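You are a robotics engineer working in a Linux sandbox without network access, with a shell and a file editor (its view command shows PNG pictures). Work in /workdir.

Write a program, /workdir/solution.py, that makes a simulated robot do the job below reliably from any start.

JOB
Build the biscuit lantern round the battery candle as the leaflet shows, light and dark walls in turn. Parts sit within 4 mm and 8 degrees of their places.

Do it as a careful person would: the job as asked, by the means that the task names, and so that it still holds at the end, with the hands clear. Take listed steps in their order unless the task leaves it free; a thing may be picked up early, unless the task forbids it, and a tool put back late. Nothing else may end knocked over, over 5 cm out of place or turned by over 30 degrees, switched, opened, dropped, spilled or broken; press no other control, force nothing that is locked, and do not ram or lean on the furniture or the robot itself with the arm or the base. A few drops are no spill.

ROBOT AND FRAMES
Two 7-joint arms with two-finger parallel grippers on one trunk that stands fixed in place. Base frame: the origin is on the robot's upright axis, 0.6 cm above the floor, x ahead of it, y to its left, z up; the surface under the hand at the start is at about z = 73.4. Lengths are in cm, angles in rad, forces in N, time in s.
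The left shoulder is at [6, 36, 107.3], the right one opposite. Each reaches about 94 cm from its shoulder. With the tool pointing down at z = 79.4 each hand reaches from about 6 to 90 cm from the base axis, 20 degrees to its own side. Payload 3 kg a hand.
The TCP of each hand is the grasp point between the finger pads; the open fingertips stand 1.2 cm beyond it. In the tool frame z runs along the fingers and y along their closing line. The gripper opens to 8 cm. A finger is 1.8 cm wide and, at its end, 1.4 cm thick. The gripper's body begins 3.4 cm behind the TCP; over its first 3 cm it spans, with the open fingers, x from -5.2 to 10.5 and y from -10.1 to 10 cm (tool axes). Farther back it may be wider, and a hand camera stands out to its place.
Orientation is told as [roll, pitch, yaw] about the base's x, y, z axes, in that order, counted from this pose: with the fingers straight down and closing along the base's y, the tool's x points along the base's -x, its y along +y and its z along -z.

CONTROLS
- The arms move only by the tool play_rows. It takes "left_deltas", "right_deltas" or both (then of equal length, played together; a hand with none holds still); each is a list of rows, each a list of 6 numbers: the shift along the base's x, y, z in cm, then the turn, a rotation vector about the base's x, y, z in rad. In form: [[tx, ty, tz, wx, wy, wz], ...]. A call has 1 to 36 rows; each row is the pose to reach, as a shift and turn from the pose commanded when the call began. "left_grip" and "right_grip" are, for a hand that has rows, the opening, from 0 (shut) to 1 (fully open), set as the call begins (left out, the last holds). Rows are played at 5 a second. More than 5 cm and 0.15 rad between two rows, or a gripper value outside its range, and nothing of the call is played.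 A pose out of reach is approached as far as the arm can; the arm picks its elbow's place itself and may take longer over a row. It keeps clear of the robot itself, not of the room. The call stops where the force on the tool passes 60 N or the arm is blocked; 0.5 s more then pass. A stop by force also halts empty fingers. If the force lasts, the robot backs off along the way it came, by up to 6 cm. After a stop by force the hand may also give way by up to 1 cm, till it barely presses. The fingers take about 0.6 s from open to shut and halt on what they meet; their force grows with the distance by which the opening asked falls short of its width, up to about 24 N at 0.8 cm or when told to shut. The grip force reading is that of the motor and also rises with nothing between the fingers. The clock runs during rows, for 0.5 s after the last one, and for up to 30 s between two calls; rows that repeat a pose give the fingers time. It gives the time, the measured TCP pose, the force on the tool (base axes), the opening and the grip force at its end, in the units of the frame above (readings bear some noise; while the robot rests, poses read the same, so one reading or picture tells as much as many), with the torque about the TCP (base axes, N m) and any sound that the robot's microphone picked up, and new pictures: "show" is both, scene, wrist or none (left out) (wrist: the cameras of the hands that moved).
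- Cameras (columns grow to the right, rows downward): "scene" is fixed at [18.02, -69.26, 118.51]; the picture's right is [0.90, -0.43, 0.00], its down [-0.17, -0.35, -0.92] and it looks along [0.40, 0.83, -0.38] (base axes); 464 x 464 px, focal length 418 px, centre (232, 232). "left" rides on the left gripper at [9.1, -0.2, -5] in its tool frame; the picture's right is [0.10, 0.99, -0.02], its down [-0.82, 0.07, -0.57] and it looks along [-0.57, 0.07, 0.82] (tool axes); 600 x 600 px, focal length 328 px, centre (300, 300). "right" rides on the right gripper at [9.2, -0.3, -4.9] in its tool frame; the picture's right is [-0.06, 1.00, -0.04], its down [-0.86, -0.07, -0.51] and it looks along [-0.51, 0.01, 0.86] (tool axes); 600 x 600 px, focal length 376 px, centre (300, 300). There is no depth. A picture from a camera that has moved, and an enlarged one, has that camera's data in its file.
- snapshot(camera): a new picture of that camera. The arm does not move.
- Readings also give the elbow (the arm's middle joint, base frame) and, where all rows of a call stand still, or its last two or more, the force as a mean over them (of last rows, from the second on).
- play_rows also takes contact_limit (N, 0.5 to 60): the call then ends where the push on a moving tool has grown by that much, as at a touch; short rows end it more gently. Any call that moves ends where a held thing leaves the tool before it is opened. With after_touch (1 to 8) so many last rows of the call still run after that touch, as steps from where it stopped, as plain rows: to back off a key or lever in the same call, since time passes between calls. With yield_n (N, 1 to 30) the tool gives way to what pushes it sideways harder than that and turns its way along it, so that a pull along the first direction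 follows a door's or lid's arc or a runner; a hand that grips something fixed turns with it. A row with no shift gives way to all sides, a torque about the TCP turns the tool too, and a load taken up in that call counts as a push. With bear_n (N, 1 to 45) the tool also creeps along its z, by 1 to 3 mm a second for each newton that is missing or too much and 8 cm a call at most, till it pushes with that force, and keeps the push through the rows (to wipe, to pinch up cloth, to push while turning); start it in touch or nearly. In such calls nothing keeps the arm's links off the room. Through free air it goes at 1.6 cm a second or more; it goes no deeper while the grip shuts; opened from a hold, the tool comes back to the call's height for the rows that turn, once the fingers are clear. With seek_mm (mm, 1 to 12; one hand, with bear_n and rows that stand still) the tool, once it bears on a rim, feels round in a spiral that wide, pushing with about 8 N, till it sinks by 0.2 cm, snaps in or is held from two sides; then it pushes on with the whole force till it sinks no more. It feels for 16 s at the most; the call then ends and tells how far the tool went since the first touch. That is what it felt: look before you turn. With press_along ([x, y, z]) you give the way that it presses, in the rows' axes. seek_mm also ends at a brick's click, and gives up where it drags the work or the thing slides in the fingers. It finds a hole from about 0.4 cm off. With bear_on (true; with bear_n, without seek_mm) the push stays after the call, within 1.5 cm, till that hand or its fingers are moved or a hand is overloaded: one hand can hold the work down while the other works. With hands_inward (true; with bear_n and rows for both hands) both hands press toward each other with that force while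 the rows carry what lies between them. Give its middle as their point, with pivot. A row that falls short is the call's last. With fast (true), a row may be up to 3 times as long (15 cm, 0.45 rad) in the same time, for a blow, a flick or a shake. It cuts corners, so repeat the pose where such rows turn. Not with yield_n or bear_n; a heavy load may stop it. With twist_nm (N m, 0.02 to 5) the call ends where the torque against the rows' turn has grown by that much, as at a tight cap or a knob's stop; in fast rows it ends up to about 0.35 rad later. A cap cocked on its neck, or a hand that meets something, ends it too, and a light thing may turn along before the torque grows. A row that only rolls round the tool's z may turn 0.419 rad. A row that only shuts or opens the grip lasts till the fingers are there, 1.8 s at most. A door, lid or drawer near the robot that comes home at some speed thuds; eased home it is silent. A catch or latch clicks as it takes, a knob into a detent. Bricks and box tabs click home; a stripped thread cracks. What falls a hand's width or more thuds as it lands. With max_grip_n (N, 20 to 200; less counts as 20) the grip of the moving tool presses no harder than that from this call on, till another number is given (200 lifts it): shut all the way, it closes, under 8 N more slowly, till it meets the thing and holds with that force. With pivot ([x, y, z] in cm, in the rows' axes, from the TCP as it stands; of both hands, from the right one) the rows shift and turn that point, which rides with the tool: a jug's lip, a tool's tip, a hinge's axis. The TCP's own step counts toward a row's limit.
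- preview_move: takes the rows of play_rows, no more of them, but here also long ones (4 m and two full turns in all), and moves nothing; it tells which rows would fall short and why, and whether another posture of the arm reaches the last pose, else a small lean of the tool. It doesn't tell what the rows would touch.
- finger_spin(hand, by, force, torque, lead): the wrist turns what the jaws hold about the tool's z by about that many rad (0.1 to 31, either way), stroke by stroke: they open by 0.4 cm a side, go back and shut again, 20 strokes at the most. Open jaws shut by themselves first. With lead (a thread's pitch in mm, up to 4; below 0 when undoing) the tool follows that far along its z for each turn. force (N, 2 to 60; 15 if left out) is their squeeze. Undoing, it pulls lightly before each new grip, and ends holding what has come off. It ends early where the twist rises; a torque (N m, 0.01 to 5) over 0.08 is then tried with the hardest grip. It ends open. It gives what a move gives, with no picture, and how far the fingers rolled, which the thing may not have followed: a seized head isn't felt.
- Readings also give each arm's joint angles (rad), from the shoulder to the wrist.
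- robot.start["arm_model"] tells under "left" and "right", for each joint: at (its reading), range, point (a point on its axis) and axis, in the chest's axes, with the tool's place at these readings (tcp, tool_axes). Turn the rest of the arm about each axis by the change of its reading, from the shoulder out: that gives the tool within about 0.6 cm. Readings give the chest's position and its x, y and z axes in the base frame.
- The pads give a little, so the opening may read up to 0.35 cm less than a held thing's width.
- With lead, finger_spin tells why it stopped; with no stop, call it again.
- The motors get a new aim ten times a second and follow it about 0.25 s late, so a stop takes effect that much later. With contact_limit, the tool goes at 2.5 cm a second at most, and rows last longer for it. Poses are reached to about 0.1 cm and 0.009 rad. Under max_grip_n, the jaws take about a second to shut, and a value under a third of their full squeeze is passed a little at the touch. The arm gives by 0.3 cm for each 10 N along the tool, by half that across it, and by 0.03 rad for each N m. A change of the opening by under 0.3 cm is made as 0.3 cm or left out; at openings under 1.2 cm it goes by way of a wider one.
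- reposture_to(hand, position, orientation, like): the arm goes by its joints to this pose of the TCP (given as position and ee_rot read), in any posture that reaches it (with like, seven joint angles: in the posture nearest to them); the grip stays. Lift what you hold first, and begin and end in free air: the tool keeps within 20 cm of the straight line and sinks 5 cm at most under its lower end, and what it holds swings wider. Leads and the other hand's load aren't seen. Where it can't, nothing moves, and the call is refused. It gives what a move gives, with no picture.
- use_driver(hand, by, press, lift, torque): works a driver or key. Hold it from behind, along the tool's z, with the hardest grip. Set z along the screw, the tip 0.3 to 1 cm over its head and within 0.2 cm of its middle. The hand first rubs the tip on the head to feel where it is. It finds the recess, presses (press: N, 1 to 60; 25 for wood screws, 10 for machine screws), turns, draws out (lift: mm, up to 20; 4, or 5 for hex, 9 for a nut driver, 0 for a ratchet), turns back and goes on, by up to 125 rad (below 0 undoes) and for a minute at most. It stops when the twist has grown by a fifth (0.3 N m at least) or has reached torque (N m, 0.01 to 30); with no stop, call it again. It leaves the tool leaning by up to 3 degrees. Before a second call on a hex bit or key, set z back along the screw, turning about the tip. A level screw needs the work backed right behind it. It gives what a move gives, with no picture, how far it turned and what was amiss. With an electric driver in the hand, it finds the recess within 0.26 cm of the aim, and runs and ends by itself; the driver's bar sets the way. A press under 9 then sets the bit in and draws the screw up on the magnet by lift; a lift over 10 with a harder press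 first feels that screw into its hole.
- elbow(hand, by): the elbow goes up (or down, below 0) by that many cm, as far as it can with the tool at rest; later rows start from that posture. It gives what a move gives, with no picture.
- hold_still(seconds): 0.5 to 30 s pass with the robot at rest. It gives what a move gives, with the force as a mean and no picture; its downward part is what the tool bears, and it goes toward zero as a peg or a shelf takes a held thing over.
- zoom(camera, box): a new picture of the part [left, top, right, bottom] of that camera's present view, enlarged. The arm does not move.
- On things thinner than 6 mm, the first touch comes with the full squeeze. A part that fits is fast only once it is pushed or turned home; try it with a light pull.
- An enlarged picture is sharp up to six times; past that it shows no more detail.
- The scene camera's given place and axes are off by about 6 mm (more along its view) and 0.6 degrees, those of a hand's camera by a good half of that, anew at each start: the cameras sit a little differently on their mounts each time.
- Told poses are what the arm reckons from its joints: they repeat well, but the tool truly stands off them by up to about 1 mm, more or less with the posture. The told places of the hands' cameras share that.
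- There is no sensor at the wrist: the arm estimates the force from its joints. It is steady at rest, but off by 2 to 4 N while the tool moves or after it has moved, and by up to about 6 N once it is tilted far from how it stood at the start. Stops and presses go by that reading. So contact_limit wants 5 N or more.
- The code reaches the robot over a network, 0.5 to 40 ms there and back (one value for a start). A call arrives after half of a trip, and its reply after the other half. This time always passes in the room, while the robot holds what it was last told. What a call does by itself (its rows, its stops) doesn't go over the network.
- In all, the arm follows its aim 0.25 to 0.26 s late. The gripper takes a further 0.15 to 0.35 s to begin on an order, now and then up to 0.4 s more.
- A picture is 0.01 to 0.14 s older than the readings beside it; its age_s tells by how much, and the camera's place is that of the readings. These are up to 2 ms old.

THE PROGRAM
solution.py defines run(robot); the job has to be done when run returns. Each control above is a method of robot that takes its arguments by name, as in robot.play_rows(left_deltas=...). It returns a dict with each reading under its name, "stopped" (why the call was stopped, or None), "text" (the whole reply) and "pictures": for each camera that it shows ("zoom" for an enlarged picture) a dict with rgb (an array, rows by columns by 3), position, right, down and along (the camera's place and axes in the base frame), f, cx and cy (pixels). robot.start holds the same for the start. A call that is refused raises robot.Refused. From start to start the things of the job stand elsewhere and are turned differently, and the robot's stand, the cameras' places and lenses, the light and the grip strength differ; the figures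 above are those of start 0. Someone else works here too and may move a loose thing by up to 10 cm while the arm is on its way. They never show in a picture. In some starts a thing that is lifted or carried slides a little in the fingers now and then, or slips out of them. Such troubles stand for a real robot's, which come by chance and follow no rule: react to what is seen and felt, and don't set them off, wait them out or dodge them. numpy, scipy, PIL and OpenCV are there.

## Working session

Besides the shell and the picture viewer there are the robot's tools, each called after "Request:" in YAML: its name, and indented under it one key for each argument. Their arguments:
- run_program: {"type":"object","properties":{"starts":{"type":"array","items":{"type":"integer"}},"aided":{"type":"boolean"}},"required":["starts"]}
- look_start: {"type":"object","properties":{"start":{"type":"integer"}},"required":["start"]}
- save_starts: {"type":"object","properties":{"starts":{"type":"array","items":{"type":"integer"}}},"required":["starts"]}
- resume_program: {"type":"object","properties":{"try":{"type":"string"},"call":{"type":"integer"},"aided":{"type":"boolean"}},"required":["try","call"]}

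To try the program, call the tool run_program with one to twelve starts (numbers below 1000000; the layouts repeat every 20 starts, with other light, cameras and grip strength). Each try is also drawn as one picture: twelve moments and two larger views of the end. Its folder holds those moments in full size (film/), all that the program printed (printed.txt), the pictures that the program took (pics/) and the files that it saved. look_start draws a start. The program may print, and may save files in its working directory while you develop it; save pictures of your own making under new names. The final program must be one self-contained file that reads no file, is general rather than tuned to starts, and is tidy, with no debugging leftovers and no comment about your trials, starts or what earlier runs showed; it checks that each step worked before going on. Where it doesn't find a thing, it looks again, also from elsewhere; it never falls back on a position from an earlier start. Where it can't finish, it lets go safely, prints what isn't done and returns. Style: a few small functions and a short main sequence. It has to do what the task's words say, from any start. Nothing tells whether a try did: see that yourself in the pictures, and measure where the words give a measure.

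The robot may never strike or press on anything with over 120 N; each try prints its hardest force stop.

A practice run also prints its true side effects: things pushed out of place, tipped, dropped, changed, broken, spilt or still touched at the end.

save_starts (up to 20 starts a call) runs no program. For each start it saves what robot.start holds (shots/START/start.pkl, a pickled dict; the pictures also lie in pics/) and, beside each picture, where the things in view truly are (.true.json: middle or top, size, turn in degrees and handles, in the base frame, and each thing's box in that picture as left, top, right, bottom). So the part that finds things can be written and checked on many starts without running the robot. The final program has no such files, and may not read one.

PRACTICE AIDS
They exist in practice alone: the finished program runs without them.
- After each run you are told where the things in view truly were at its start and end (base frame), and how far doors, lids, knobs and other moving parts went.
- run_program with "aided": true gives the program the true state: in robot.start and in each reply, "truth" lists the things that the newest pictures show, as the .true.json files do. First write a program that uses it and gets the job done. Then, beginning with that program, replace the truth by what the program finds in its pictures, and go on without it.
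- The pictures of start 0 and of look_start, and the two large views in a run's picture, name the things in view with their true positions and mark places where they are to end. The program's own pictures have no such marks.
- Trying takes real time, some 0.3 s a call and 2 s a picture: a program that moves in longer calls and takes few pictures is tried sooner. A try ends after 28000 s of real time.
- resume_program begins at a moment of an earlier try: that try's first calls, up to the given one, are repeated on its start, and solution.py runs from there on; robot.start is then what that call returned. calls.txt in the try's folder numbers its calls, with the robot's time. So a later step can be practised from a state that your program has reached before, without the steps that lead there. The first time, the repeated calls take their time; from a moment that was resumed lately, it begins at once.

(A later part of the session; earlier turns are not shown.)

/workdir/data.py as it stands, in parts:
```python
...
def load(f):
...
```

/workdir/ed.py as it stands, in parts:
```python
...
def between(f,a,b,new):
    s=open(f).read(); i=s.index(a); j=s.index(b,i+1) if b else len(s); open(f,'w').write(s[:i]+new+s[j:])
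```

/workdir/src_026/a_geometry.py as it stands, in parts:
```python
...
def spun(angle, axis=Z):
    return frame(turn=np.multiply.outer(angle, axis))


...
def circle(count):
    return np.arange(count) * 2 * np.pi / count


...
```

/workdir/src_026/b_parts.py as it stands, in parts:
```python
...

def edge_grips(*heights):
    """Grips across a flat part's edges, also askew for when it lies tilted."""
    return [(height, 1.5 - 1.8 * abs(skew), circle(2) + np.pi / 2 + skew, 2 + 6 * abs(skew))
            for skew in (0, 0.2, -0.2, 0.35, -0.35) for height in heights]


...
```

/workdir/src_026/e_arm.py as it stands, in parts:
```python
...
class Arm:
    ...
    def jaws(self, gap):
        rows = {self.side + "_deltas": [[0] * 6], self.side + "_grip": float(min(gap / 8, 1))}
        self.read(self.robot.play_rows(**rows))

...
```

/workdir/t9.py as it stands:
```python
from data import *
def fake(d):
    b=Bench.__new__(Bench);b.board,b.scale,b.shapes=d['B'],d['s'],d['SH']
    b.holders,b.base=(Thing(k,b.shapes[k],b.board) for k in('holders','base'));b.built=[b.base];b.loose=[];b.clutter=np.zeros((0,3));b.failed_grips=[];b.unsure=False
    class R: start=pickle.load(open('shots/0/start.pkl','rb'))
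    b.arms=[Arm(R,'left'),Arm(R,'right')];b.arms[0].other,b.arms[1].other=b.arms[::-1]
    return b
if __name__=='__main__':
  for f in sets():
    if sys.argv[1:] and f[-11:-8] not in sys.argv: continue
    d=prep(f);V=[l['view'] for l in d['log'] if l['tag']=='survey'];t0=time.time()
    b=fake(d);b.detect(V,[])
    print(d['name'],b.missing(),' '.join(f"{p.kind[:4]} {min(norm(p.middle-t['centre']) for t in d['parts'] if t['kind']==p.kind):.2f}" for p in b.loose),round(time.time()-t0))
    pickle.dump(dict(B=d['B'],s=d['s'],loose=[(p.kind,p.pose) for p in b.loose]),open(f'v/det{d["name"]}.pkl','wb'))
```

```bash
cd /workdir; cat t65.py; cat t35.py; cat t52.py; cat dev/log.py; cat dev/inject.py
```

```text
import pickle,glob,numpy as np,re
rows=[]
for f in sorted(glob.glob('runs/01[89]_*/log.pkl')+glob.glob('runs/02[0-24-9]_*/log.pkl')+glob.glob('runs/03*/log.pkl')):
    try: d=pickle.load(open(f,'rb'))
    except Exception: continue
    J=d['J'];s=d['s']
    for i,j in enumerate(J):
        for side in('left','right'):
            g=j[3].get(side+'_grip')
            if g is not None and g*8<.75 and all(x[2]=='hold_still' for x in J[i+1:i+5]+J[i-4:i]):
                pre=[x[4][side+'_finger_gap'] for x in J[i-5:i]];post=[x[4][side+'_finger_gap'] for x in J[i+1:i+5]];F=np.mean([x[4][side+'_finger_force'] for x in J[i+2:i+5]])
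                rows.append((f[5:17],side,s,g*8,pre,post,F))
pickle.dump(rows,open('v/thin.pkl','wb'))
from t11 import *
import t11
t11.ALL=True
files=sorted(glob.glob('v/det1??.pkl'))
for seed in range(int(sys.argv[2]),int(sys.argv[3])):
    g=np.random.default_rng(seed);f=files[seed%len(files)]
    d=pickle.load(open(f,'rb'));d['SH']=shapes(d['s']);b=fake(d);b.loose=[b.thing(k,T) for k,T in d['loose']]
    k={'wall':g.integers(1,7),'crescent':11,'dome':10,'candle':0,'roof':7}[sys.argv[1]]
    if b.missing(): continue
    for kind in STEPS[:k]:
        p=min((p for p in b.loose if p.kind==kind),key=lambda p:g.random());s=site_for(b,kind);p.pose=s.bearer.pose@s.seats[0];b.loose.remove(p);b.built.append(p)
    p=next(p for p in b.loose if p.kind==STEPS[k]);b.loose.remove(p);T0=p.pose
    for i in range(500):
        T=frame([*g.normal(0,1+i/40,2),0])@T0@spun(g.normal(0,.4) if p.kind in FLAT else g.uniform(0,7))@spun(g.choice([-1,1])*(np.pi/2 if k!=7 else .2),X)
        p.pose=raised(T,b.board[2,3]-moved(T,p.shape.corners)[:,2].min())
        if clear(b,p,.1) and b.beyond(moved(inv(b.board),[p.middle])[0]).max()<0: break
    b.loose.append(p);w=moved(inv(b.board),[p.middle])[0,:2].round(),round(np.degrees(np.arctan2(-p.pose[1,2],-p.pose[0,2])))
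    dry(b,[x for x in STEPS[k:] if x==STEPS[k]],False);print(seed,f[5:8],k,*w,*out,flush=True)
# t52.py RUN:START fit# : why no plan
from show import *
from t9 import fake
def state(a,n):
    d=openrun(*a.split(':'));b=fake(dict(B=d['board'],s=d['s'],SH=d['SH']));r=d['R'][n]
    T=[b.thing(k,T) for k,T in r['others'][1:]];p=b.thing(r['kind'],r['after'])
    b.built=[t for t in T if norm((t.middle-b.board[:3,3])[:2])<6];b.base=b.built[0];b.loose=[t for t in T if t not in b.built]+[p]
    if p.kind in WALLS and p.pose[2,2]<.99 and upside_down(p,b.scale,[d['view'](i) for i in r['views']]): p.pose=p.pose @ frame(2 * p.shape.middle, np.pi * Y)
    return b,p
if __name__=='__main__':
    b,p=state(sys.argv[1],int(sys.argv[2]));rel=Relief(b,b.without(p))
    print(p.middle,p.pose[:3,2],moved(inv(b.board)@p.pose,p.shape.corners)[:,2].min())
    for arm in b.arms:
      for height,slack,headings,aw in GRIPS[p.kind][:8]:
        tools = p.pose @ frame(height * b.scale * Z) @ spun(headings)[:, None] @ DOWN @ spun(PITCHES, Y)
        roomy = moved(inv(tools) @ p.pose, p.shape.corners)[..., 2].min(axis=-1) > -3.3
        tools = tools[roomy & (tools[..., 2, 2] < -0.5) & (abs(tools[..., 2, 1]) < 0.25)]
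        if not len(tools): continue
        w=width_of(p,tools[0]);rise,c=rel.strain(tools,arm.points(w+OPENING))
        print(arm.side,height,rise.round(2),rel.reached(arm,raised(tools,rise))*1)


# ======== development harness
import pickle,time,traceback
np.set_printoptions(precision=2,suppress=True,linewidth=200)
_J=[];_o=[None];_T=[0];_n=[0];_R=[];_V=[];_last=[None];_np=[0]
def L(*a): print(f'{_T[0]:6.1f} c{_n[0]}',*a,file=_o[0],flush=True)
def tw(T): x=twist_of(T);return '['+' '.join(f'{v:.2f}' for v in x[:3])+' | '+' '.join(f'{v:.1f}' for v in np.degrees(x[3:]))+']'
class Spy:
    def __init__(s,r): s.r=r;s.start=r.start;s.Refused=r.Refused
    def __getattr__(s,n):
        def f(**k):
            d=getattr(s.r,n)(**k);_n[0]+=1;_T[0]=d.get('time_s',_T[0])
            if 'time_s' in d: _last[0]=d
            snd=[l for l in d['text'].split('\n') if 'sound' in l.lower() or 'thud' in l.lower()]
            if max(d.get('left_finger_force',0),d.get('right_finger_force',0))>6.5 and max(_J[-1][4]['left_finger_force'],_J[-1][4]['right_finger_force'])<6.5: L('SQUEEZE',[d[a+b] for a in('left','right') for b in('_finger_gap','_finger_force')])
            if 'time_s' in d: _J.append((_n[0],d['time_s'],n,{q:v for q,v in k.items() if 'deltas' not in q},{q:v for q,v in d.items() if q[:4] in('left','righ')}))
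            if n=='reposture_to': L('REPOSTURE',k['hand'],_J[-2][4][k['hand']+'_joint angles'],d[k['hand']+'_joint angles'],d['stopped'])
            if snd: L('SOUND',snd)
            return d
        return f
def wrap(owner,name,after=None,before=None):
    get=(lambda:owner[name]) if isinstance(owner,dict) else (lambda:getattr(owner,name));f=get()
    def g(*a,**k):
        b=before(*a,**k) if before else None
        r=f(*a,**k)
        if after: after(r,b,*a,**k)
        return r
    if isinstance(owner,dict): owner[name]=g
    else: setattr(owner,name,g)
G=globals();_fits=[]
def _pic(v,b,arm,*a):
    v.id=len(_V);_V.append(dict(call=_n[0],side=arm.side,pose=v.pose,f=v.f,cx=v.centre[0]+.5,cy=v.centre[1]+.5,white=v.white,screens=[s.astype(np.float32) for s in v.screens],jpg=cv2.imencode('.jpg',v.rgb[...,::-1].astype(np.uint8),[1,97,cv2.IMWRITE_JPEG_SAMPLING_FACTOR,cv2.IMWRITE_JPEG_SAMPLING_FACTOR_444])[1]))
wrap(Arm,'picture',_pic)
wrap(G,'fit',lambda r,b,*a,**k:_fits.append(r))
wrap(G,'likeness',lambda r,b,kind,shape,pose,*a:_fits.append((pose,r)))
def _rb(bench,t,*a,**k): _fits.clear();return t.pose,[(x.kind,x.pose) for x in bench.without(t)]
def _ra(r,b,bench,t,views,give,*a,**k):
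    if t not in bench.without(): return
    pose=_fits[-1][0];q=max(f[1] for f in _fits[:-1])
    _R.append(dict(kind=t.kind,before=b[0],after=pose,others=b[1],views=[v.id for v in views],give=give,r=r,q=q))
    d=frame(t.shape.middle);D=np.eye(4);D[:3,:3]=pose[:3,:3]@b[0][:3,:3].T;D[:3,3]=(pose@d-b[0]@d)[:3,3]
    L(f'   fit#{len(_R)-1} {t.kind} q{q:.2f} col{_fits[-1][1]:.2f} n{len(_fits)-1}',tw(D),'' if r else 'FAIL')
wrap(Bench,'refit',_ra,_rb)
def _play(r,b,arm,goals,pace,gap=None,**k):
    if r or k: L('  play',arm.side,k,'miss',tw(inv(goals[-1])@arm.pose),'gap',arm.gap,arm.squeeze,'F',np.array(_last[0][arm.side+'_wrist_force']),r or '')
    if r: L('  TEXT',[l for l in _last[0]['text'].split('\n') if l[:5] not in('left_','time_','chest') and l[:6]!='right_'],arm.split(arm.pose),_last[0][arm.side+'_joint angles'])
wrap(Arm,'play_once',_play)
def _plan(r,b,bench,part,site,*a):
    if not r: return L('plan',part.kind,None,f'{time.process_time()-b:.1f}s')
    c,arm,tool,seat=r;L('plan',part.kind,f'cost {c:.2f}',arm.side,arm.split(tool),arm.split(site.bearer.pose@seat@inv(part.pose)@tool),f'{time.process_time()-b:.1f}s')
wrap(G,'plan',_plan,lambda *a:time.process_time())
def _det(r,b,bench,views,guesses):
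    _R.append(dict(kind='survey',views=[v.id for v in views],others=[(x.kind,x.pose) for x in bench.without()],built=[(x.kind,x.pose) for x in bench.built],known=b[0],guesses=b[1]))
    L(f'survey#{len(_R)-1}',[(p.kind[:5],*p.middle.round(1).tolist(),int(np.degrees(np.arccos(min(1,p.pose[2,2]))))) for p in bench.loose[len(b[0]):]]+[(len(views),)],'MISSING' if bench.missing() else '',bench.missing())
wrap(Bench,'detect',_det,lambda b,v,g:([(x.kind,x.pose) for x in b.loose],[(x.kind,x.pose) for x in g]))
wrap(G,'level_outlines',lambda r,b,views,m:(_R.append(dict(kind='scan',views=[v.id for v in views],target=m,points=r.astype(np.float32))),L(f'scan#{len(_R)-1}',len(r))))
wrap(G,'upside_down',lambda r,b,*a:L('UPSIDE_DOWN',r))
wrap(G,'locate',lambda r,b,bench,arm,*a,**k:L('  slip',tw(arm.hold@inv(b))),lambda bench,arm,*a,**k:arm.hold)
wrap(G,'seated',lambda r,b,bench,arm,part,site,seat:L('SEATED' if r else 'NOT SEATED',part.kind,tw(inv(site.bearer.pose@seat)@part.pose)))
wrap(Arm,'feel',lambda r,b,arm,*a:L('  feel',arm.gap,round(r,1)))
wrap(Arm,'pinch',lambda r,b,arm,w,once:L('PINCH',f'{w:.2f}',arm.gap,arm.squeeze,r,f'{_T[0]-b:.0f}s'),lambda *a,**k:_T[0])
_B=[]
wrap(Bench,'__init__',lambda r,b,s,*a:(_B.append(s),L('base',tw(s.board),s.scale,[a.white for a in s.arms])))
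wrap(Trouble,'__init__',lambda r,b,s,*a:L('TROUBLE',*a))
_run=run
def run(robot):
    _o[0]=open('log.txt','w');t0=time.time()
    try: _run(Spy(robot))
    except Exception: print(traceback.format_exc()[-900:])
    pickle.dump(dict(J=_J,R=_R,V=_V,s=_B[0].scale if _B else 1,board=_B[0].board if _B else None),open('log.pkl','wb'))
    L('real',time.time()-t0,'cpu',time.process_time())
_DROPS={(63.55,11.18):(12,'drop')}
def _drop(r,b,bench,arm,part,tool,views):
    for xy,(n,how) in list(_DROPS.items()):
        if norm(bench.board[:2,3]-xy)<.5 and len(bench.built)==n:
            del _DROPS[xy];L('INJECT DROP',part.kind,how)
            if how=='mid':
                g=frame(.25*(bench.base.middle-part.middle)*[1,1,0])@tool
                travel(bench,arm,g);arm.jaws(arm.gap+.9);arm.jaws(arm.gap-.6)
            else: arm.move(raised(tool,3.5)@spun(-.15,X),pace=1);arm.jaws(arm.gap+.9);arm.move(raised(tool,8),pace=1);arm.jaws(arm.gap-.6)
            raise Trouble('injected')
wrap(G,'pick',_drop)
```

```bash
cd /workdir && cat > t66.py <<'E'
import pickle,numpy as np
R=pickle.load(open('v/thin.pkl','rb'))
C=[r for r in R if r[3]>.6]
print(len(R),len(C))
for r in sorted(C,key=lambda r:(r[4][0]-r[3])%.1): print(r[0],r[1][0],f'{r[2]:.3f} ask {r[3]:.3f} ph {(r[4][0]-r[3])%.1:.3f} mean {(np.mean(r[4][1:])-r[3])%.1:.3f}',r[4],r[5],f'{r[6]:.1f}')
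E
python3 t66.py
```

```text
714 97
022_start709 r 0.940 ask 0.624 ph 0.046 mean 0.046 [1.57, 1.57, 1.57, 1.57, 1.57] [0.63, 0.63, 0.63, 0.63] 3.5
022_start714 l 0.925 ask 0.614 ph 0.046 mean 0.046 [1.56, 1.56, 1.56, 1.56, 1.56] [0.65, 0.65, 0.65, 0.65] 3.8
024_start740 r 0.997 ask 0.663 ph 0.047 mean 0.047 [1.61, 1.61, 1.61, 1.61, 1.61] [0.66, 0.66, 0.66, 0.66] 2.6
022_start717 r 0.994 ask 0.661 ph 0.049 mean 0.049 [1.61, 1.61, 1.61, 1.61, 1.61] [0.7, 0.7, 0.7, 0.7] 1.7
026_start827 r 0.929 ask 0.617 ph 0.053 mean 0.053 [1.57, 1.57, 1.57, 1.57, 1.57] [0.64, 0.64, 0.64, 0.64] 2.2
020_start507 r 0.928 ask 0.616 ph 0.054 mean 0.054 [1.57, 1.57, 1.57, 1.57, 1.57] [0.65, 0.65, 0.65, 0.65] 2.4
026_start828 l 0.972 ask 0.646 ph 0.054 mean 0.054 [1.6, 1.6, 1.6, 1.6, 1.6] [0.68, 0.68, 0.68, 0.68] 1.9
020_start505 r 0.956 ask 0.635 ph 0.055 mean 0.055 [1.69, 1.69, 1.69, 1.69, 1.69] [0.66, 0.66, 0.66, 0.66] 2.9
022_start714 l 0.925 ask 0.614 ph 0.056 mean 0.046 [1.37, 1.06, 1.06, 1.06, 1.06] [0.72, 0.72, 0.72, 0.72] 0.1
026_start834 r 0.925 ask 0.614 ph 0.056 mean 0.056 [1.67, 1.67, 1.67, 1.67, 1.67] [0.64, 0.64, 0.64, 0.64] 3.3
020_start508 l 0.968 ask 0.643 ph 0.057 mean 0.057 [1.7, 1.7, 1.7, 1.7, 1.7] [0.68, 0.68, 0.68, 0.68] 2.1
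020_start502 r 0.998 ask 0.663 ph 0.057 mean 0.057 [1.62, 1.62, 1.62, 1.62, 1.62] [0.68, 0.68, 0.68, 0.68] 2.9
021_start600 r 0.997 ask 0.663 ph 0.057 mean 0.057 [1.72, 1.72, 1.72, 1.72, 1.72] [0.68, 0.68, 0.68, 0.68] 2.3
019_start314 l 0.924 ask 0.613 ph 0.057 mean 0.057 [1.57, 1.57, 1.57, 1.57, 1.57] [0.62, 0.62, 0.63, 0.63] 3.3
025_start809 r 0.938 ask 0.623 ph 0.057 mean 0.057 [1.68, 1.68, 1.68, 1.68, 1.68] [0.65, 0.65, 0.65, 0.65] 2.0
025_start814 l 0.923 ask 0.613 ph 0.057 mean 0.057 [1.57, 1.57, 1.57, 1.57, 1.57] [0.62, 0.62, 0.62, 0.62] 3.5
025_start814 l 0.923 ask 0.613 ph 0.057 mean 0.057 [1.57, 1.57, 1.57, 1.57, 1.57] [0.62, 0.62, 0.62, 0.62] 3.3
025_start814 l 0.923 ask 0.613 ph 0.057 mean 0.057 [1.57, 1.57, 1.57, 1.57, 1.57] [0.62, 0.62, 0.62, 0.62] 3.1
025_start808 r 0.967 ask 0.642 ph 0.058 mean 0.058 [1.7, 1.7, 1.7, 1.7, 1.7] [0.67, 0.67, 0.67, 0.67] 2.3
024_start752 r 0.996 ask 0.662 ph 0.058 mean 0.058 [1.62, 1.62, 1.62, 1.62, 1.62] [0.7, 0.7, 0.7, 0.7] 1.6
018_start312 r 0.996 ask 0.662 ph 0.058 mean 0.058 [1.62, 1.62, 1.62, 1.62, 1.62] [0.7, 0.7, 0.7, 0.7] 1.3
019_start412 r 0.996 ask 0.662 ph 0.058 mean 0.058 [1.62, 1.62, 1.62, 1.62, 1.62] [0.69, 0.69, 0.69, 0.69] 0.8
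018_start317 r 0.995 ask 0.662 ph 0.058 mean 0.058 [1.62, 1.62, 1.62, 1.62, 1.62] [0.7, 0.7, 0.7, 0.7] 1.5
019_start317 r 0.995 ask 0.662 ph 0.058 mean 0.058 [1.62, 1.62, 1.62, 1.62, 1.62] [0.7, 0.7, 0.7, 0.7] 2.2
025_start817 r 0.995 ask 0.662 ph 0.058 mean 0.058 [1.62, 1.62, 1.62, 1.62, 1.62] [0.7, 0.7, 0.7, 0.7] 3.0
020_start500 r 0.995 ask 0.662 ph 0.058 mean 0.058 [1.72, 1.72, 1.72, 1.72, 1.72] [0.7, 0.7, 0.7, 0.7] 1.9
022_start716 l 0.951 ask 0.632 ph 0.058 mean 0.058 [1.69, 1.69, 1.69, 1.69, 1.69] [0.65, 0.65, 0.65, 0.65] 2.5
024_start759 r 0.980 ask 0.651 ph 0.059 mean 0.059 [1.71, 1.71, 1.71, 1.71, 1.71] [0.68, 0.68, 0.68, 0.68] 2.1
019_start319 r 0.980 ask 0.651 ph 0.059 mean 0.059 [1.61, 1.61, 1.61, 1.61, 1.61] [0.68, 0.68, 0.68, 0.68] 2.0
020_start506 r 0.947 ask 0.629 ph 0.061 mean 0.061 [1.59, 1.59, 1.59, 1.59, 1.59] [0.67, 0.67, 0.67, 0.67] 2.9
024_start750 r 0.931 ask 0.618 ph 0.062 mean 0.062 [1.58, 1.58, 1.58, 1.58, 1.58] [0.65, 0.65, 0.65, 0.65] 1.9
019_start410 r 0.931 ask 0.618 ph 0.062 mean 0.062 [1.58, 1.58, 1.58, 1.58, 1.58] [0.65, 0.65, 0.65, 0.65] 1.4
018_start310 r 0.931 ask 0.618 ph 0.062 mean 0.062 [1.58, 1.58, 1.58, 1.58, 1.58] [0.66, 0.66, 0.66, 0.66] 1.4
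018_start311 r 0.930 ask 0.618 ph 0.062 mean 0.062 [1.58, 1.58, 1.58, 1.58, 1.58] [0.64, 0.64, 0.64, 0.64] 2.9
024_start751 r 0.930 ask 0.617 ph 0.063 mean 0.063 [1.58, 1.58, 1.58, 1.58, 1.58] [0.65, 0.65, 0.65, 0.65] 2.1
024_start751 r 0.930 ask 0.617 ph 0.063 mean 0.063 [1.58, 1.58, 1.58, 1.58, 1.58] [0.65, 0.65, 0.65, 0.65] 2.2
022_start704 r 0.927 ask 0.615 ph 0.065 mean 0.065 [1.58, 1.58, 1.58, 1.58, 1.58] [0.64, 0.64, 0.64, 0.64] 3.0
025_start805 r 0.956 ask 0.635 ph 0.065 mean 0.065 [1.6, 1.6, 1.6, 1.6, 1.6] [0.66, 0.66, 0.66, 0.66] 2.0
025_start805 l 0.956 ask 0.635 ph 0.065 mean 0.065 [1.6, 1.6, 1.6, 1.6, 1.6] [0.66, 0.66, 0.66, 0.66] 1.7
025_start805 l 0.956 ask 0.635 ph 0.065 mean 0.065 [1.6, 1.6, 1.6, 1.6, 1.6] [0.66, 0.66, 0.66, 0.66] 2.0
025_start805 l 0.956 ask 0.635 ph 0.065 mean 0.065 [1.6, 1.6, 1.6, 1.6, 1.6] [0.66, 0.66, 0.66, 0.66] 2.0
024_start753 r 0.986 ask 0.655 ph 0.065 mean 0.065 [1.62, 1.62, 1.62, 1.62, 1.62] [0.68, 0.68, 0.68, 0.68] 1.6
018_start313 r 0.985 ask 0.655 ph 0.065 mean 0.065 [1.62, 1.62, 1.62, 1.62, 1.62] [0.69, 0.69, 0.69, 0.69] 1.6
019_start413 r 0.985 ask 0.655 ph 0.065 mean 0.065 [1.62, 1.62, 1.62, 1.62, 1.62] [0.69, 0.69, 0.69, 0.69] 2.4
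026_start825 r 0.955 ask 0.635 ph 0.065 mean 0.065 [1.7, 1.7, 1.7, 1.7, 1.7] [0.64, 0.64, 0.64, 0.64] 2.8
020_start504 r 0.926 ask 0.615 ph 0.065 mean 0.065 [1.58, 1.58, 1.58, 1.58, 1.58] [0.62, 0.62, 0.62, 0.62] 3.0
024_start745 r 0.955 ask 0.634 ph 0.066 mean 0.066 [1.6, 1.6, 1.6, 1.6, 1.6] [0.68, 0.68, 0.68, 0.68] 1.4
026_start834 r 0.925 ask 0.614 ph 0.066 mean 0.066 [1.68, 1.68, 1.68, 1.68, 1.68] [0.64, 0.64, 0.64, 0.64] 2.3
022_start718 r 0.983 ask 0.654 ph 0.066 mean 0.066 [1.72, 1.72, 1.72, 1.72, 1.72] [0.69, 0.69, 0.69, 0.69] 1.2
021_start602 r 0.997 ask 0.663 ph 0.067 mean 0.067 [1.63, 1.63, 1.63, 1.63, 1.63] [0.7, 0.7, 0.7, 0.7] 1.0
025_start800 r 0.997 ask 0.663 ph 0.067 mean 0.067 [1.63, 1.63, 1.63, 1.63, 1.63] [0.7, 0.7, 0.7, 0.7] 0.6
025_start800 r 0.997 ask 0.663 ph 0.067 mean 0.067 [1.63, 1.63, 1.63, 1.63, 1.63] [0.7, 0.7, 0.7, 0.7] 1.1
019_start318 r 0.983 ask 0.653 ph 0.067 mean 0.067 [1.62, 1.62, 1.62, 1.62, 1.62] [0.68, 0.68, 0.68, 0.68] 1.5
026_start822 r 0.997 ask 0.663 ph 0.067 mean 0.067 [1.73, 1.73, 1.73, 1.73, 1.73] [0.7, 0.7, 0.7, 0.7] 1.3
020_start518 r 0.982 ask 0.653 ph 0.067 mean 0.067 [1.62, 1.62, 1.62, 1.62, 1.62] [0.68, 0.68, 0.68, 0.68] 1.9
024_start742 r 0.996 ask 0.663 ph 0.067 mean 0.067 [1.63, 1.63, 1.63, 1.63, 1.63] [0.68, 0.68, 0.68, 0.68] 2.4
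025_start814 r 0.923 ask 0.613 ph 0.067 mean 0.067 [1.58, 1.58, 1.58, 1.58, 1.58] [0.62, 0.62, 0.62, 0.62] 3.0
025_start814 l 0.923 ask 0.613 ph 0.067 mean 0.067 [1.58, 1.58, 1.58, 1.58, 1.58] [0.62, 0.62, 0.62, 0.62] 2.8
025_start814 l 0.923 ask 0.613 ph 0.067 mean 0.067 [1.58, 1.58, 1.58, 1.58, 1.58] [0.64, 0.64, 0.64, 0.64] 1.8
025_start814 l 0.923 ask 0.613 ph 0.067 mean 0.067 [1.58, 1.58, 1.58, 1.58, 1.58] [0.62, 0.62, 0.62, 0.62] 2.3
025_start814 l 0.923 ask 0.613 ph 0.067 mean 0.067 [1.58, 1.58, 1.58, 1.58, 1.58] [0.64, 0.64, 0.64, 0.64] 2.5
025_start814 l 0.923 ask 0.613 ph 0.067 mean 0.067 [1.58, 1.58, 1.58, 1.58, 1.58] [0.62, 0.62, 0.62, 0.62] 2.9
025_start808 l 0.967 ask 0.642 ph 0.068 mean 0.068 [1.61, 1.61, 1.61, 1.61, 1.61] [0.67, 0.67, 0.67, 0.67] 1.5
025_start808 l 0.967 ask 0.642 ph 0.068 mean 0.068 [1.61, 1.61, 1.61, 1.61, 1.61] [0.67, 0.67, 0.67, 0.67] 2.7
025_start808 l 0.967 ask 0.642 ph 0.068 mean 0.068 [1.61, 1.61, 1.61, 1.61, 1.61] [0.67, 0.67, 0.67, 0.67] 2.5
025_start808 l 0.967 ask 0.642 ph 0.068 mean 0.068 [1.61, 1.61, 1.61, 1.61, 1.61] [0.67, 0.67, 0.67, 0.67] 1.7
025_start808 l 0.967 ask 0.642 ph 0.068 mean 0.068 [1.61, 1.61, 1.61, 1.61, 1.61] [0.67, 0.67, 0.67, 0.67] 2.5
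025_start808 l 0.967 ask 0.642 ph 0.068 mean 0.068 [1.61, 1.61, 1.61, 1.61, 1.61] [0.67, 0.67, 0.67, 0.67] 1.4
025_start808 l 0.967 ask 0.642 ph 0.068 mean 0.068 [1.61, 1.61, 1.61, 1.61, 1.61] [0.67, 0.67, 0.67, 0.67] 2.4
025_start808 l 0.967 ask 0.642 ph 0.068 mean 0.068 [1.61, 1.61, 1.61, 1.61, 1.61] [0.67, 0.67, 0.67, 0.67] 1.5
021_start516 l 0.951 ask 0.632 ph 0.068 mean 0.068 [1.7, 1.7, 1.7, 1.7, 1.7] [0.65, 0.65, 0.65, 0.65] 2.9
018_start315 r 0.979 ask 0.651 ph 0.069 mean 0.069 [1.62, 1.62, 1.62, 1.62, 1.62] [0.68, 0.68, 0.68, 0.68] 1.2
026_start826 r 0.949 ask 0.630 ph 0.070 mean 0.070 [1.6, 1.6, 1.6, 1.6, 1.6] [0.67, 0.67, 0.67, 0.67] 1.4
025_start803 r 0.993 ask 0.660 ph 0.070 mean 0.070 [1.63, 1.63, 1.63, 1.63, 1.63] [0.7, 0.7, 0.7, 0.7] 1.2
025_start803 r 0.993 ask 0.660 ph 0.070 mean 0.070 [1.63, 1.63, 1.63, 1.63, 1.63] [0.67, 0.67, 0.67, 0.67] 2.0
020_start501 l 0.992 ask 0.660 ph 0.070 mean 0.070 [1.63, 1.63, 1.63, 1.63, 1.63] [0.68, 0.68, 0.68, 0.68] 0.4
019_start315 r 0.977 ask 0.650 ph 0.070 mean 0.070 [1.62, 1.62, 1.62, 1.62, 1.62] [0.68, 0.68, 0.68, 0.68] 0.8
024_start746 r 0.948 ask 0.629 ph 0.071 mean 0.071 [1.6, 1.6, 1.6, 1.6, 1.6] [0.65, 0.65, 0.65, 0.65] 1.2
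021_start503 r 0.992 ask 0.659 ph 0.071 mean 0.071 [1.63, 1.63, 1.63, 1.63, 1.63] [0.68, 0.68, 0.68, 0.68] 0.4
022_start701 l 0.991 ask 0.659 ph 0.071 mean 0.071 [1.63, 1.63, 1.63, 1.63, 1.63] [0.68, 0.68, 0.68, 0.68] 1.4
025_start801 l 0.991 ask 0.659 ph 0.071 mean 0.071 [1.63, 1.63, 1.63, 1.63, 1.63] [0.68, 0.68, 0.68, 0.68] 1.3
026_start830 r 0.931 ask 0.618 ph 0.072 mean 0.072 [1.59, 1.59, 1.59, 1.59, 1.59] [0.65, 0.65, 0.65, 0.65] 1.7
021_start607 r 0.928 ask 0.616 ph 0.074 mean 0.074 [1.59, 1.59, 1.59, 1.59, 1.59] [0.63, 0.63, 0.63, 0.63] 3.0
026_start828 r 0.972 ask 0.646 ph 0.074 mean 0.074 [1.62, 1.62, 1.62, 1.62, 1.62] [0.68, 0.68, 0.68, 0.68] 1.6
018_start305 r 0.956 ask 0.635 ph 0.075 mean 0.075 [1.61, 1.61, 1.61, 1.61, 1.61] [0.67, 0.67, 0.67, 0.67] 2.5
020_start505 r 0.956 ask 0.635 ph 0.075 mean 0.075 [1.61, 1.61, 1.61, 1.61, 1.61] [0.67, 0.67, 0.67, 0.67] 1.6
018_start309 r 0.939 ask 0.624 ph 0.076 mean 0.076 [1.6, 1.6, 1.6, 1.6, 1.6] [0.65, 0.65, 0.65, 0.65] 1.4
021_start608 l 0.968 ask 0.643 ph 0.077 mean 0.077 [1.62, 1.62, 1.62, 1.62, 1.62] [0.67, 0.67, 0.67, 0.67] 0.4
026_start832 r 0.997 ask 0.663 ph 0.077 mean 0.077 [1.64, 1.64, 1.64, 1.64, 1.64] [0.7, 0.7, 0.7, 0.7] 0.0
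026_start832 r 0.997 ask 0.663 ph 0.077 mean 0.077 [1.64, 1.64, 1.64, 1.64, 1.64] [0.62, 0.62, 0.62, 0.62] 0.1
019_start316 l 0.952 ask 0.633 ph 0.077 mean 0.077 [1.61, 1.61, 1.61, 1.61, 1.61] [0.65, 0.65, 0.65, 0.65] 1.4
025_start812 r 0.995 ask 0.662 ph 0.078 mean 0.078 [1.64, 1.64, 1.64, 1.64, 1.64] [0.72, 0.72, 0.72, 0.72] 0.5
022_start719 r 0.980 ask 0.652 ph 0.078 mean 0.078 [1.63, 1.63, 1.63, 1.63, 1.63] [0.68, 0.68, 0.69, 0.69] 0.4
022_start703 r 0.994 ask 0.661 ph 0.079 mean 0.079 [1.74, 1.74, 1.74, 1.74, 1.74] [0.68, 0.68, 0.68, 0.68] 1.4
025_start815 r 0.976 ask 0.649 ph 0.081 mean 0.081 [1.63, 1.63, 1.63, 1.63, 1.63] [0.67, 0.67, 0.67, 0.67] 0.4
026_start831 r 0.929 ask 0.617 ph 0.083 mean 0.083 [1.6, 1.6, 1.6, 1.6, 1.6] [0.65, 0.65, 0.65, 0.65] 2.9
024_start747 r 0.929 ask 0.617 ph 0.083 mean 0.083 [1.6, 1.6, 1.6, 1.6, 1.6] [0.62, 0.62, 0.62, 0.62] 2.6
```

```bash
cd /workdir && cat > t67.py <<'E'
import pickle,glob,numpy as np
rows=[]
for f in sorted(glob.glob('runs/02[0-24-9]_*/log.pkl')):
    try: d=pickle.load(open(f,'rb'))
    except Exception: continue
    J=d['J']
    for i,j in enumerate(J[1:-1],1):
        for side in('left','right'):
            g=j[3].get(side+'_grip')
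            if g is not None:
                k=side+'_finger_gap';n=J[i+1]
                rows.append((f[5:17],side,J[i-1][4][k],g*8,j[4][k],n[4][k] if n[3].get(side+'_grip') is None else np.nan,j[4][side+'_finger_force'],J[i-1][4][side+'_finger_force'],j[1]-J[i-1][1]))
pickle.dump(rows,open('v/jaws.pkl','wb'))
E
python3 t67.py; cat > t68.py <<'E'
import pickle,numpy as np
R=pickle.load(open('v/jaws.pkl','rb'));A=np.array([r[2:] for r in R])
g,u,h,h2,F,F0,dt=A.T
print(len(A))
for name,m in ('close',(g-u>.35)&(g-u<1.3)&(u>.8)&(F<.5)&(F0<.5)),('open',(u-g>.35)&(u-g<1.3)&(F0<.4)&(g>.8)):
    ph=abs(g-u)[m]%.1;over=(abs(h-g)-abs(g-u))[m]
    print(name,m.sum())
    for lo in np.arange(0,.1,.01):
        s=(ph>=lo-1e-6)&(ph<lo+.01-1e-6)
        if s.any(): print(f' {lo:.2f} n{s.sum()} up{np.mean(over[s]+ph[s]>.05):.2f}',np.percentile(over[s],[5,50,95]).round(3))
m=(abs(g-u)<.3)&(g<1.2)&(F<.5)
for lo in np.arange(-.3,.3,.05):
    s=m&(u-g>=lo)&(u-g<lo+.05)
    if s.any(): print(f'small {lo:.2f} n{s.sum()}',np.percentile((h-u)[s],[0,5,25,50,75,95,100]).round(3),np.percentile(dt[s],[5,50,95]).round(2))
E
python3 t68.py
```

```text
13841
close 1199
 0.00 n122 up0.23 [-0.09  -0.001  0.094]
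 0.01 n90 up0.33 [-0.088  0.004  0.089]
 0.02 n117 up0.36 [-0.05   0.004  0.093]
 0.03 n97 up0.30 [-0.055 -0.007  0.082]
 0.04 n103 up0.36 [-0.053 -0.008  0.072]
 0.05 n147 up0.48 [-0.054 -0.007  0.05 ]
 0.06 n156 up0.53 [-0.067 -0.008  0.047]
 0.07 n118 up0.52 [-0.077 -0.018  0.054]
 0.08 n120 up0.49 [-0.087 -0.034  0.093]
 0.09 n110 up0.60 [-0.087 -0.007  0.086]
open 1000
 0.00 n27 up0.00 [-0.01  0.    0.01]
 0.01 n23 up0.00 [-0.04   0.     0.002]
 0.02 n16 up0.00 [-0.03  -0.025  0.01 ]
 0.03 n154 up0.00 [-0.05 -0.03  0.  ]
 0.04 n206 up0.12 [-0.05  -0.03   0.057]
 0.05 n225 up0.54 [-0.06  0.03  0.06]
 0.06 n70 up0.91 [-0.04   0.038  0.059]
 0.07 n20 up1.00 [0.01  0.03  0.046]
 0.08 n39 up1.00 [-0.02  0.02  0.04]
 0.09 n14 up1.00 [-0.02   0.015  0.02 ]
small -0.30 n185 [-0.106 -0.084 -0.019  0.016  0.056  0.087  0.107] [1.2 1.3 1.5]
small -0.25 n344 [-0.102 -0.088 -0.063 -0.04  -0.003  0.077  0.516] [1.2 1.4 1.6]
small -0.20 n357 [-0.111 -0.093 -0.052  0.028  0.064  0.08   0.108] [1.2 1.3 1.6]
small -0.15 n37 [-0.091 -0.09   0.004  0.024  0.032  0.058  0.066] [1.2  1.4  1.62]
small 0.05 n57 [-0.097 -0.093 -0.023 -0.01  -0.     0.02   0.02 ] [0.7 1.3 1.5]
small 0.10 n396 [-0.149 -0.146 -0.135 -0.034 -0.013  0.041  0.575] [0.7 1.3 1.6]
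small 0.15 n478 [-0.2   -0.194 -0.172 -0.156  0.026  0.115  0.553] [0.7 0.8 1.5]
small 0.20 n304 [-0.21  -0.043 -0.018  0.052  0.076  0.116  0.57 ] [1.2 1.3 1.5]
small 0.25 n279 [-0.051 -0.008  0.011  0.025  0.04   0.057  0.553] [1.2 1.2 1.4]
```

```bash
cd /workdir && cat > e1.py <<'E'
from ed import *
f='src/b_parts.py'
between(f,'def edge_grips','\n\n\nWALL = ','''def edge_grips(heights, slants):
    """Grips across a flat part's edges, at these slants in its plane, and also askew for when it lies tilted."""
    return [(height, 1.5 - 1.8 * abs(skew), spun(slant, Y) @ spun(circle(2) + np.pi / 2 + skew),
             2 + 6 * abs(skew) + 2 * abs(slant))
            for skew in (0, 0.2, -0.2, 0.35, -0.35) for slant in slants for height in heights]''')
E
cat ed.py; grep -n "ROUND\|FACES" src/*.py
```

```text
def sub(f,a,b):
    s=open(f).read(); assert s.count(a)==1,(f,s.count(a),a); open(f,'w').write(s.replace(a,b))
def between(f,a,b,new):
    s=open(f).read(); i=s.index(a); j=s.index(b,i+1) if b else len(s); open(f,'w').write(s[:i]+new+s[j:])
src/b_parts.py:57:ROUND, FACES = circle(24), circle(2)
src/b_parts.py:58:WALL_GRIPS = [(7.8, 0.4, FACES, 0), (7, 1.2, FACES, 1), (4.4, 1.6, FACES, 1.5)] + edge_grips(7.5, 6, 4.4, 2.8, 1.3)
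src/b_parts.py:59:RING_GRIPS = [(0.65, 1.3, ROUND, 0)]
src/b_parts.py:60:GRIPS = {"candle": [(1.9, 0.6, ROUND, 0), (2.3, 0.2, ROUND, 0), (0.9, 0.4, ROUND, 0)],
src/b_parts.py:61:         "star wall": WALL_GRIPS, "arch wall": WALL_GRIPS, "roof": [(4.6, 1.0, ROUND, 0)],
src/b_parts.py:62:         "large ring": RING_GRIPS, "small ring": RING_GRIPS, "dome": [(0.75, 1.05, ROUND, 0)],
src/b_parts.py:63:         "crescent": [(4.1, 0.4, FACES, 0)] + edge_grips(4.78)}
src/b_parts.py:65:SEATS = {"candle": ((FLOOR + 0.08) * Z, ROUND, 0.5, 0.1),
src/b_parts.py:69:         "large ring": ((CEILING + DECK) * Z, ROUND, TUBE - DECK, 1.1),
src/b_parts.py:70:         "small ring": ((CEILING + DECK + RING_HEIGHT) * Z, ROUND, TUBE - DECK - RING_HEIGHT, 1.1),
src/b_parts.py:71:         "dome": ((CEILING + DECK + 2 * RING_HEIGHT) * Z, ROUND, TUBE - DECK - 2 * RING_HEIGHT, 1.1),
```

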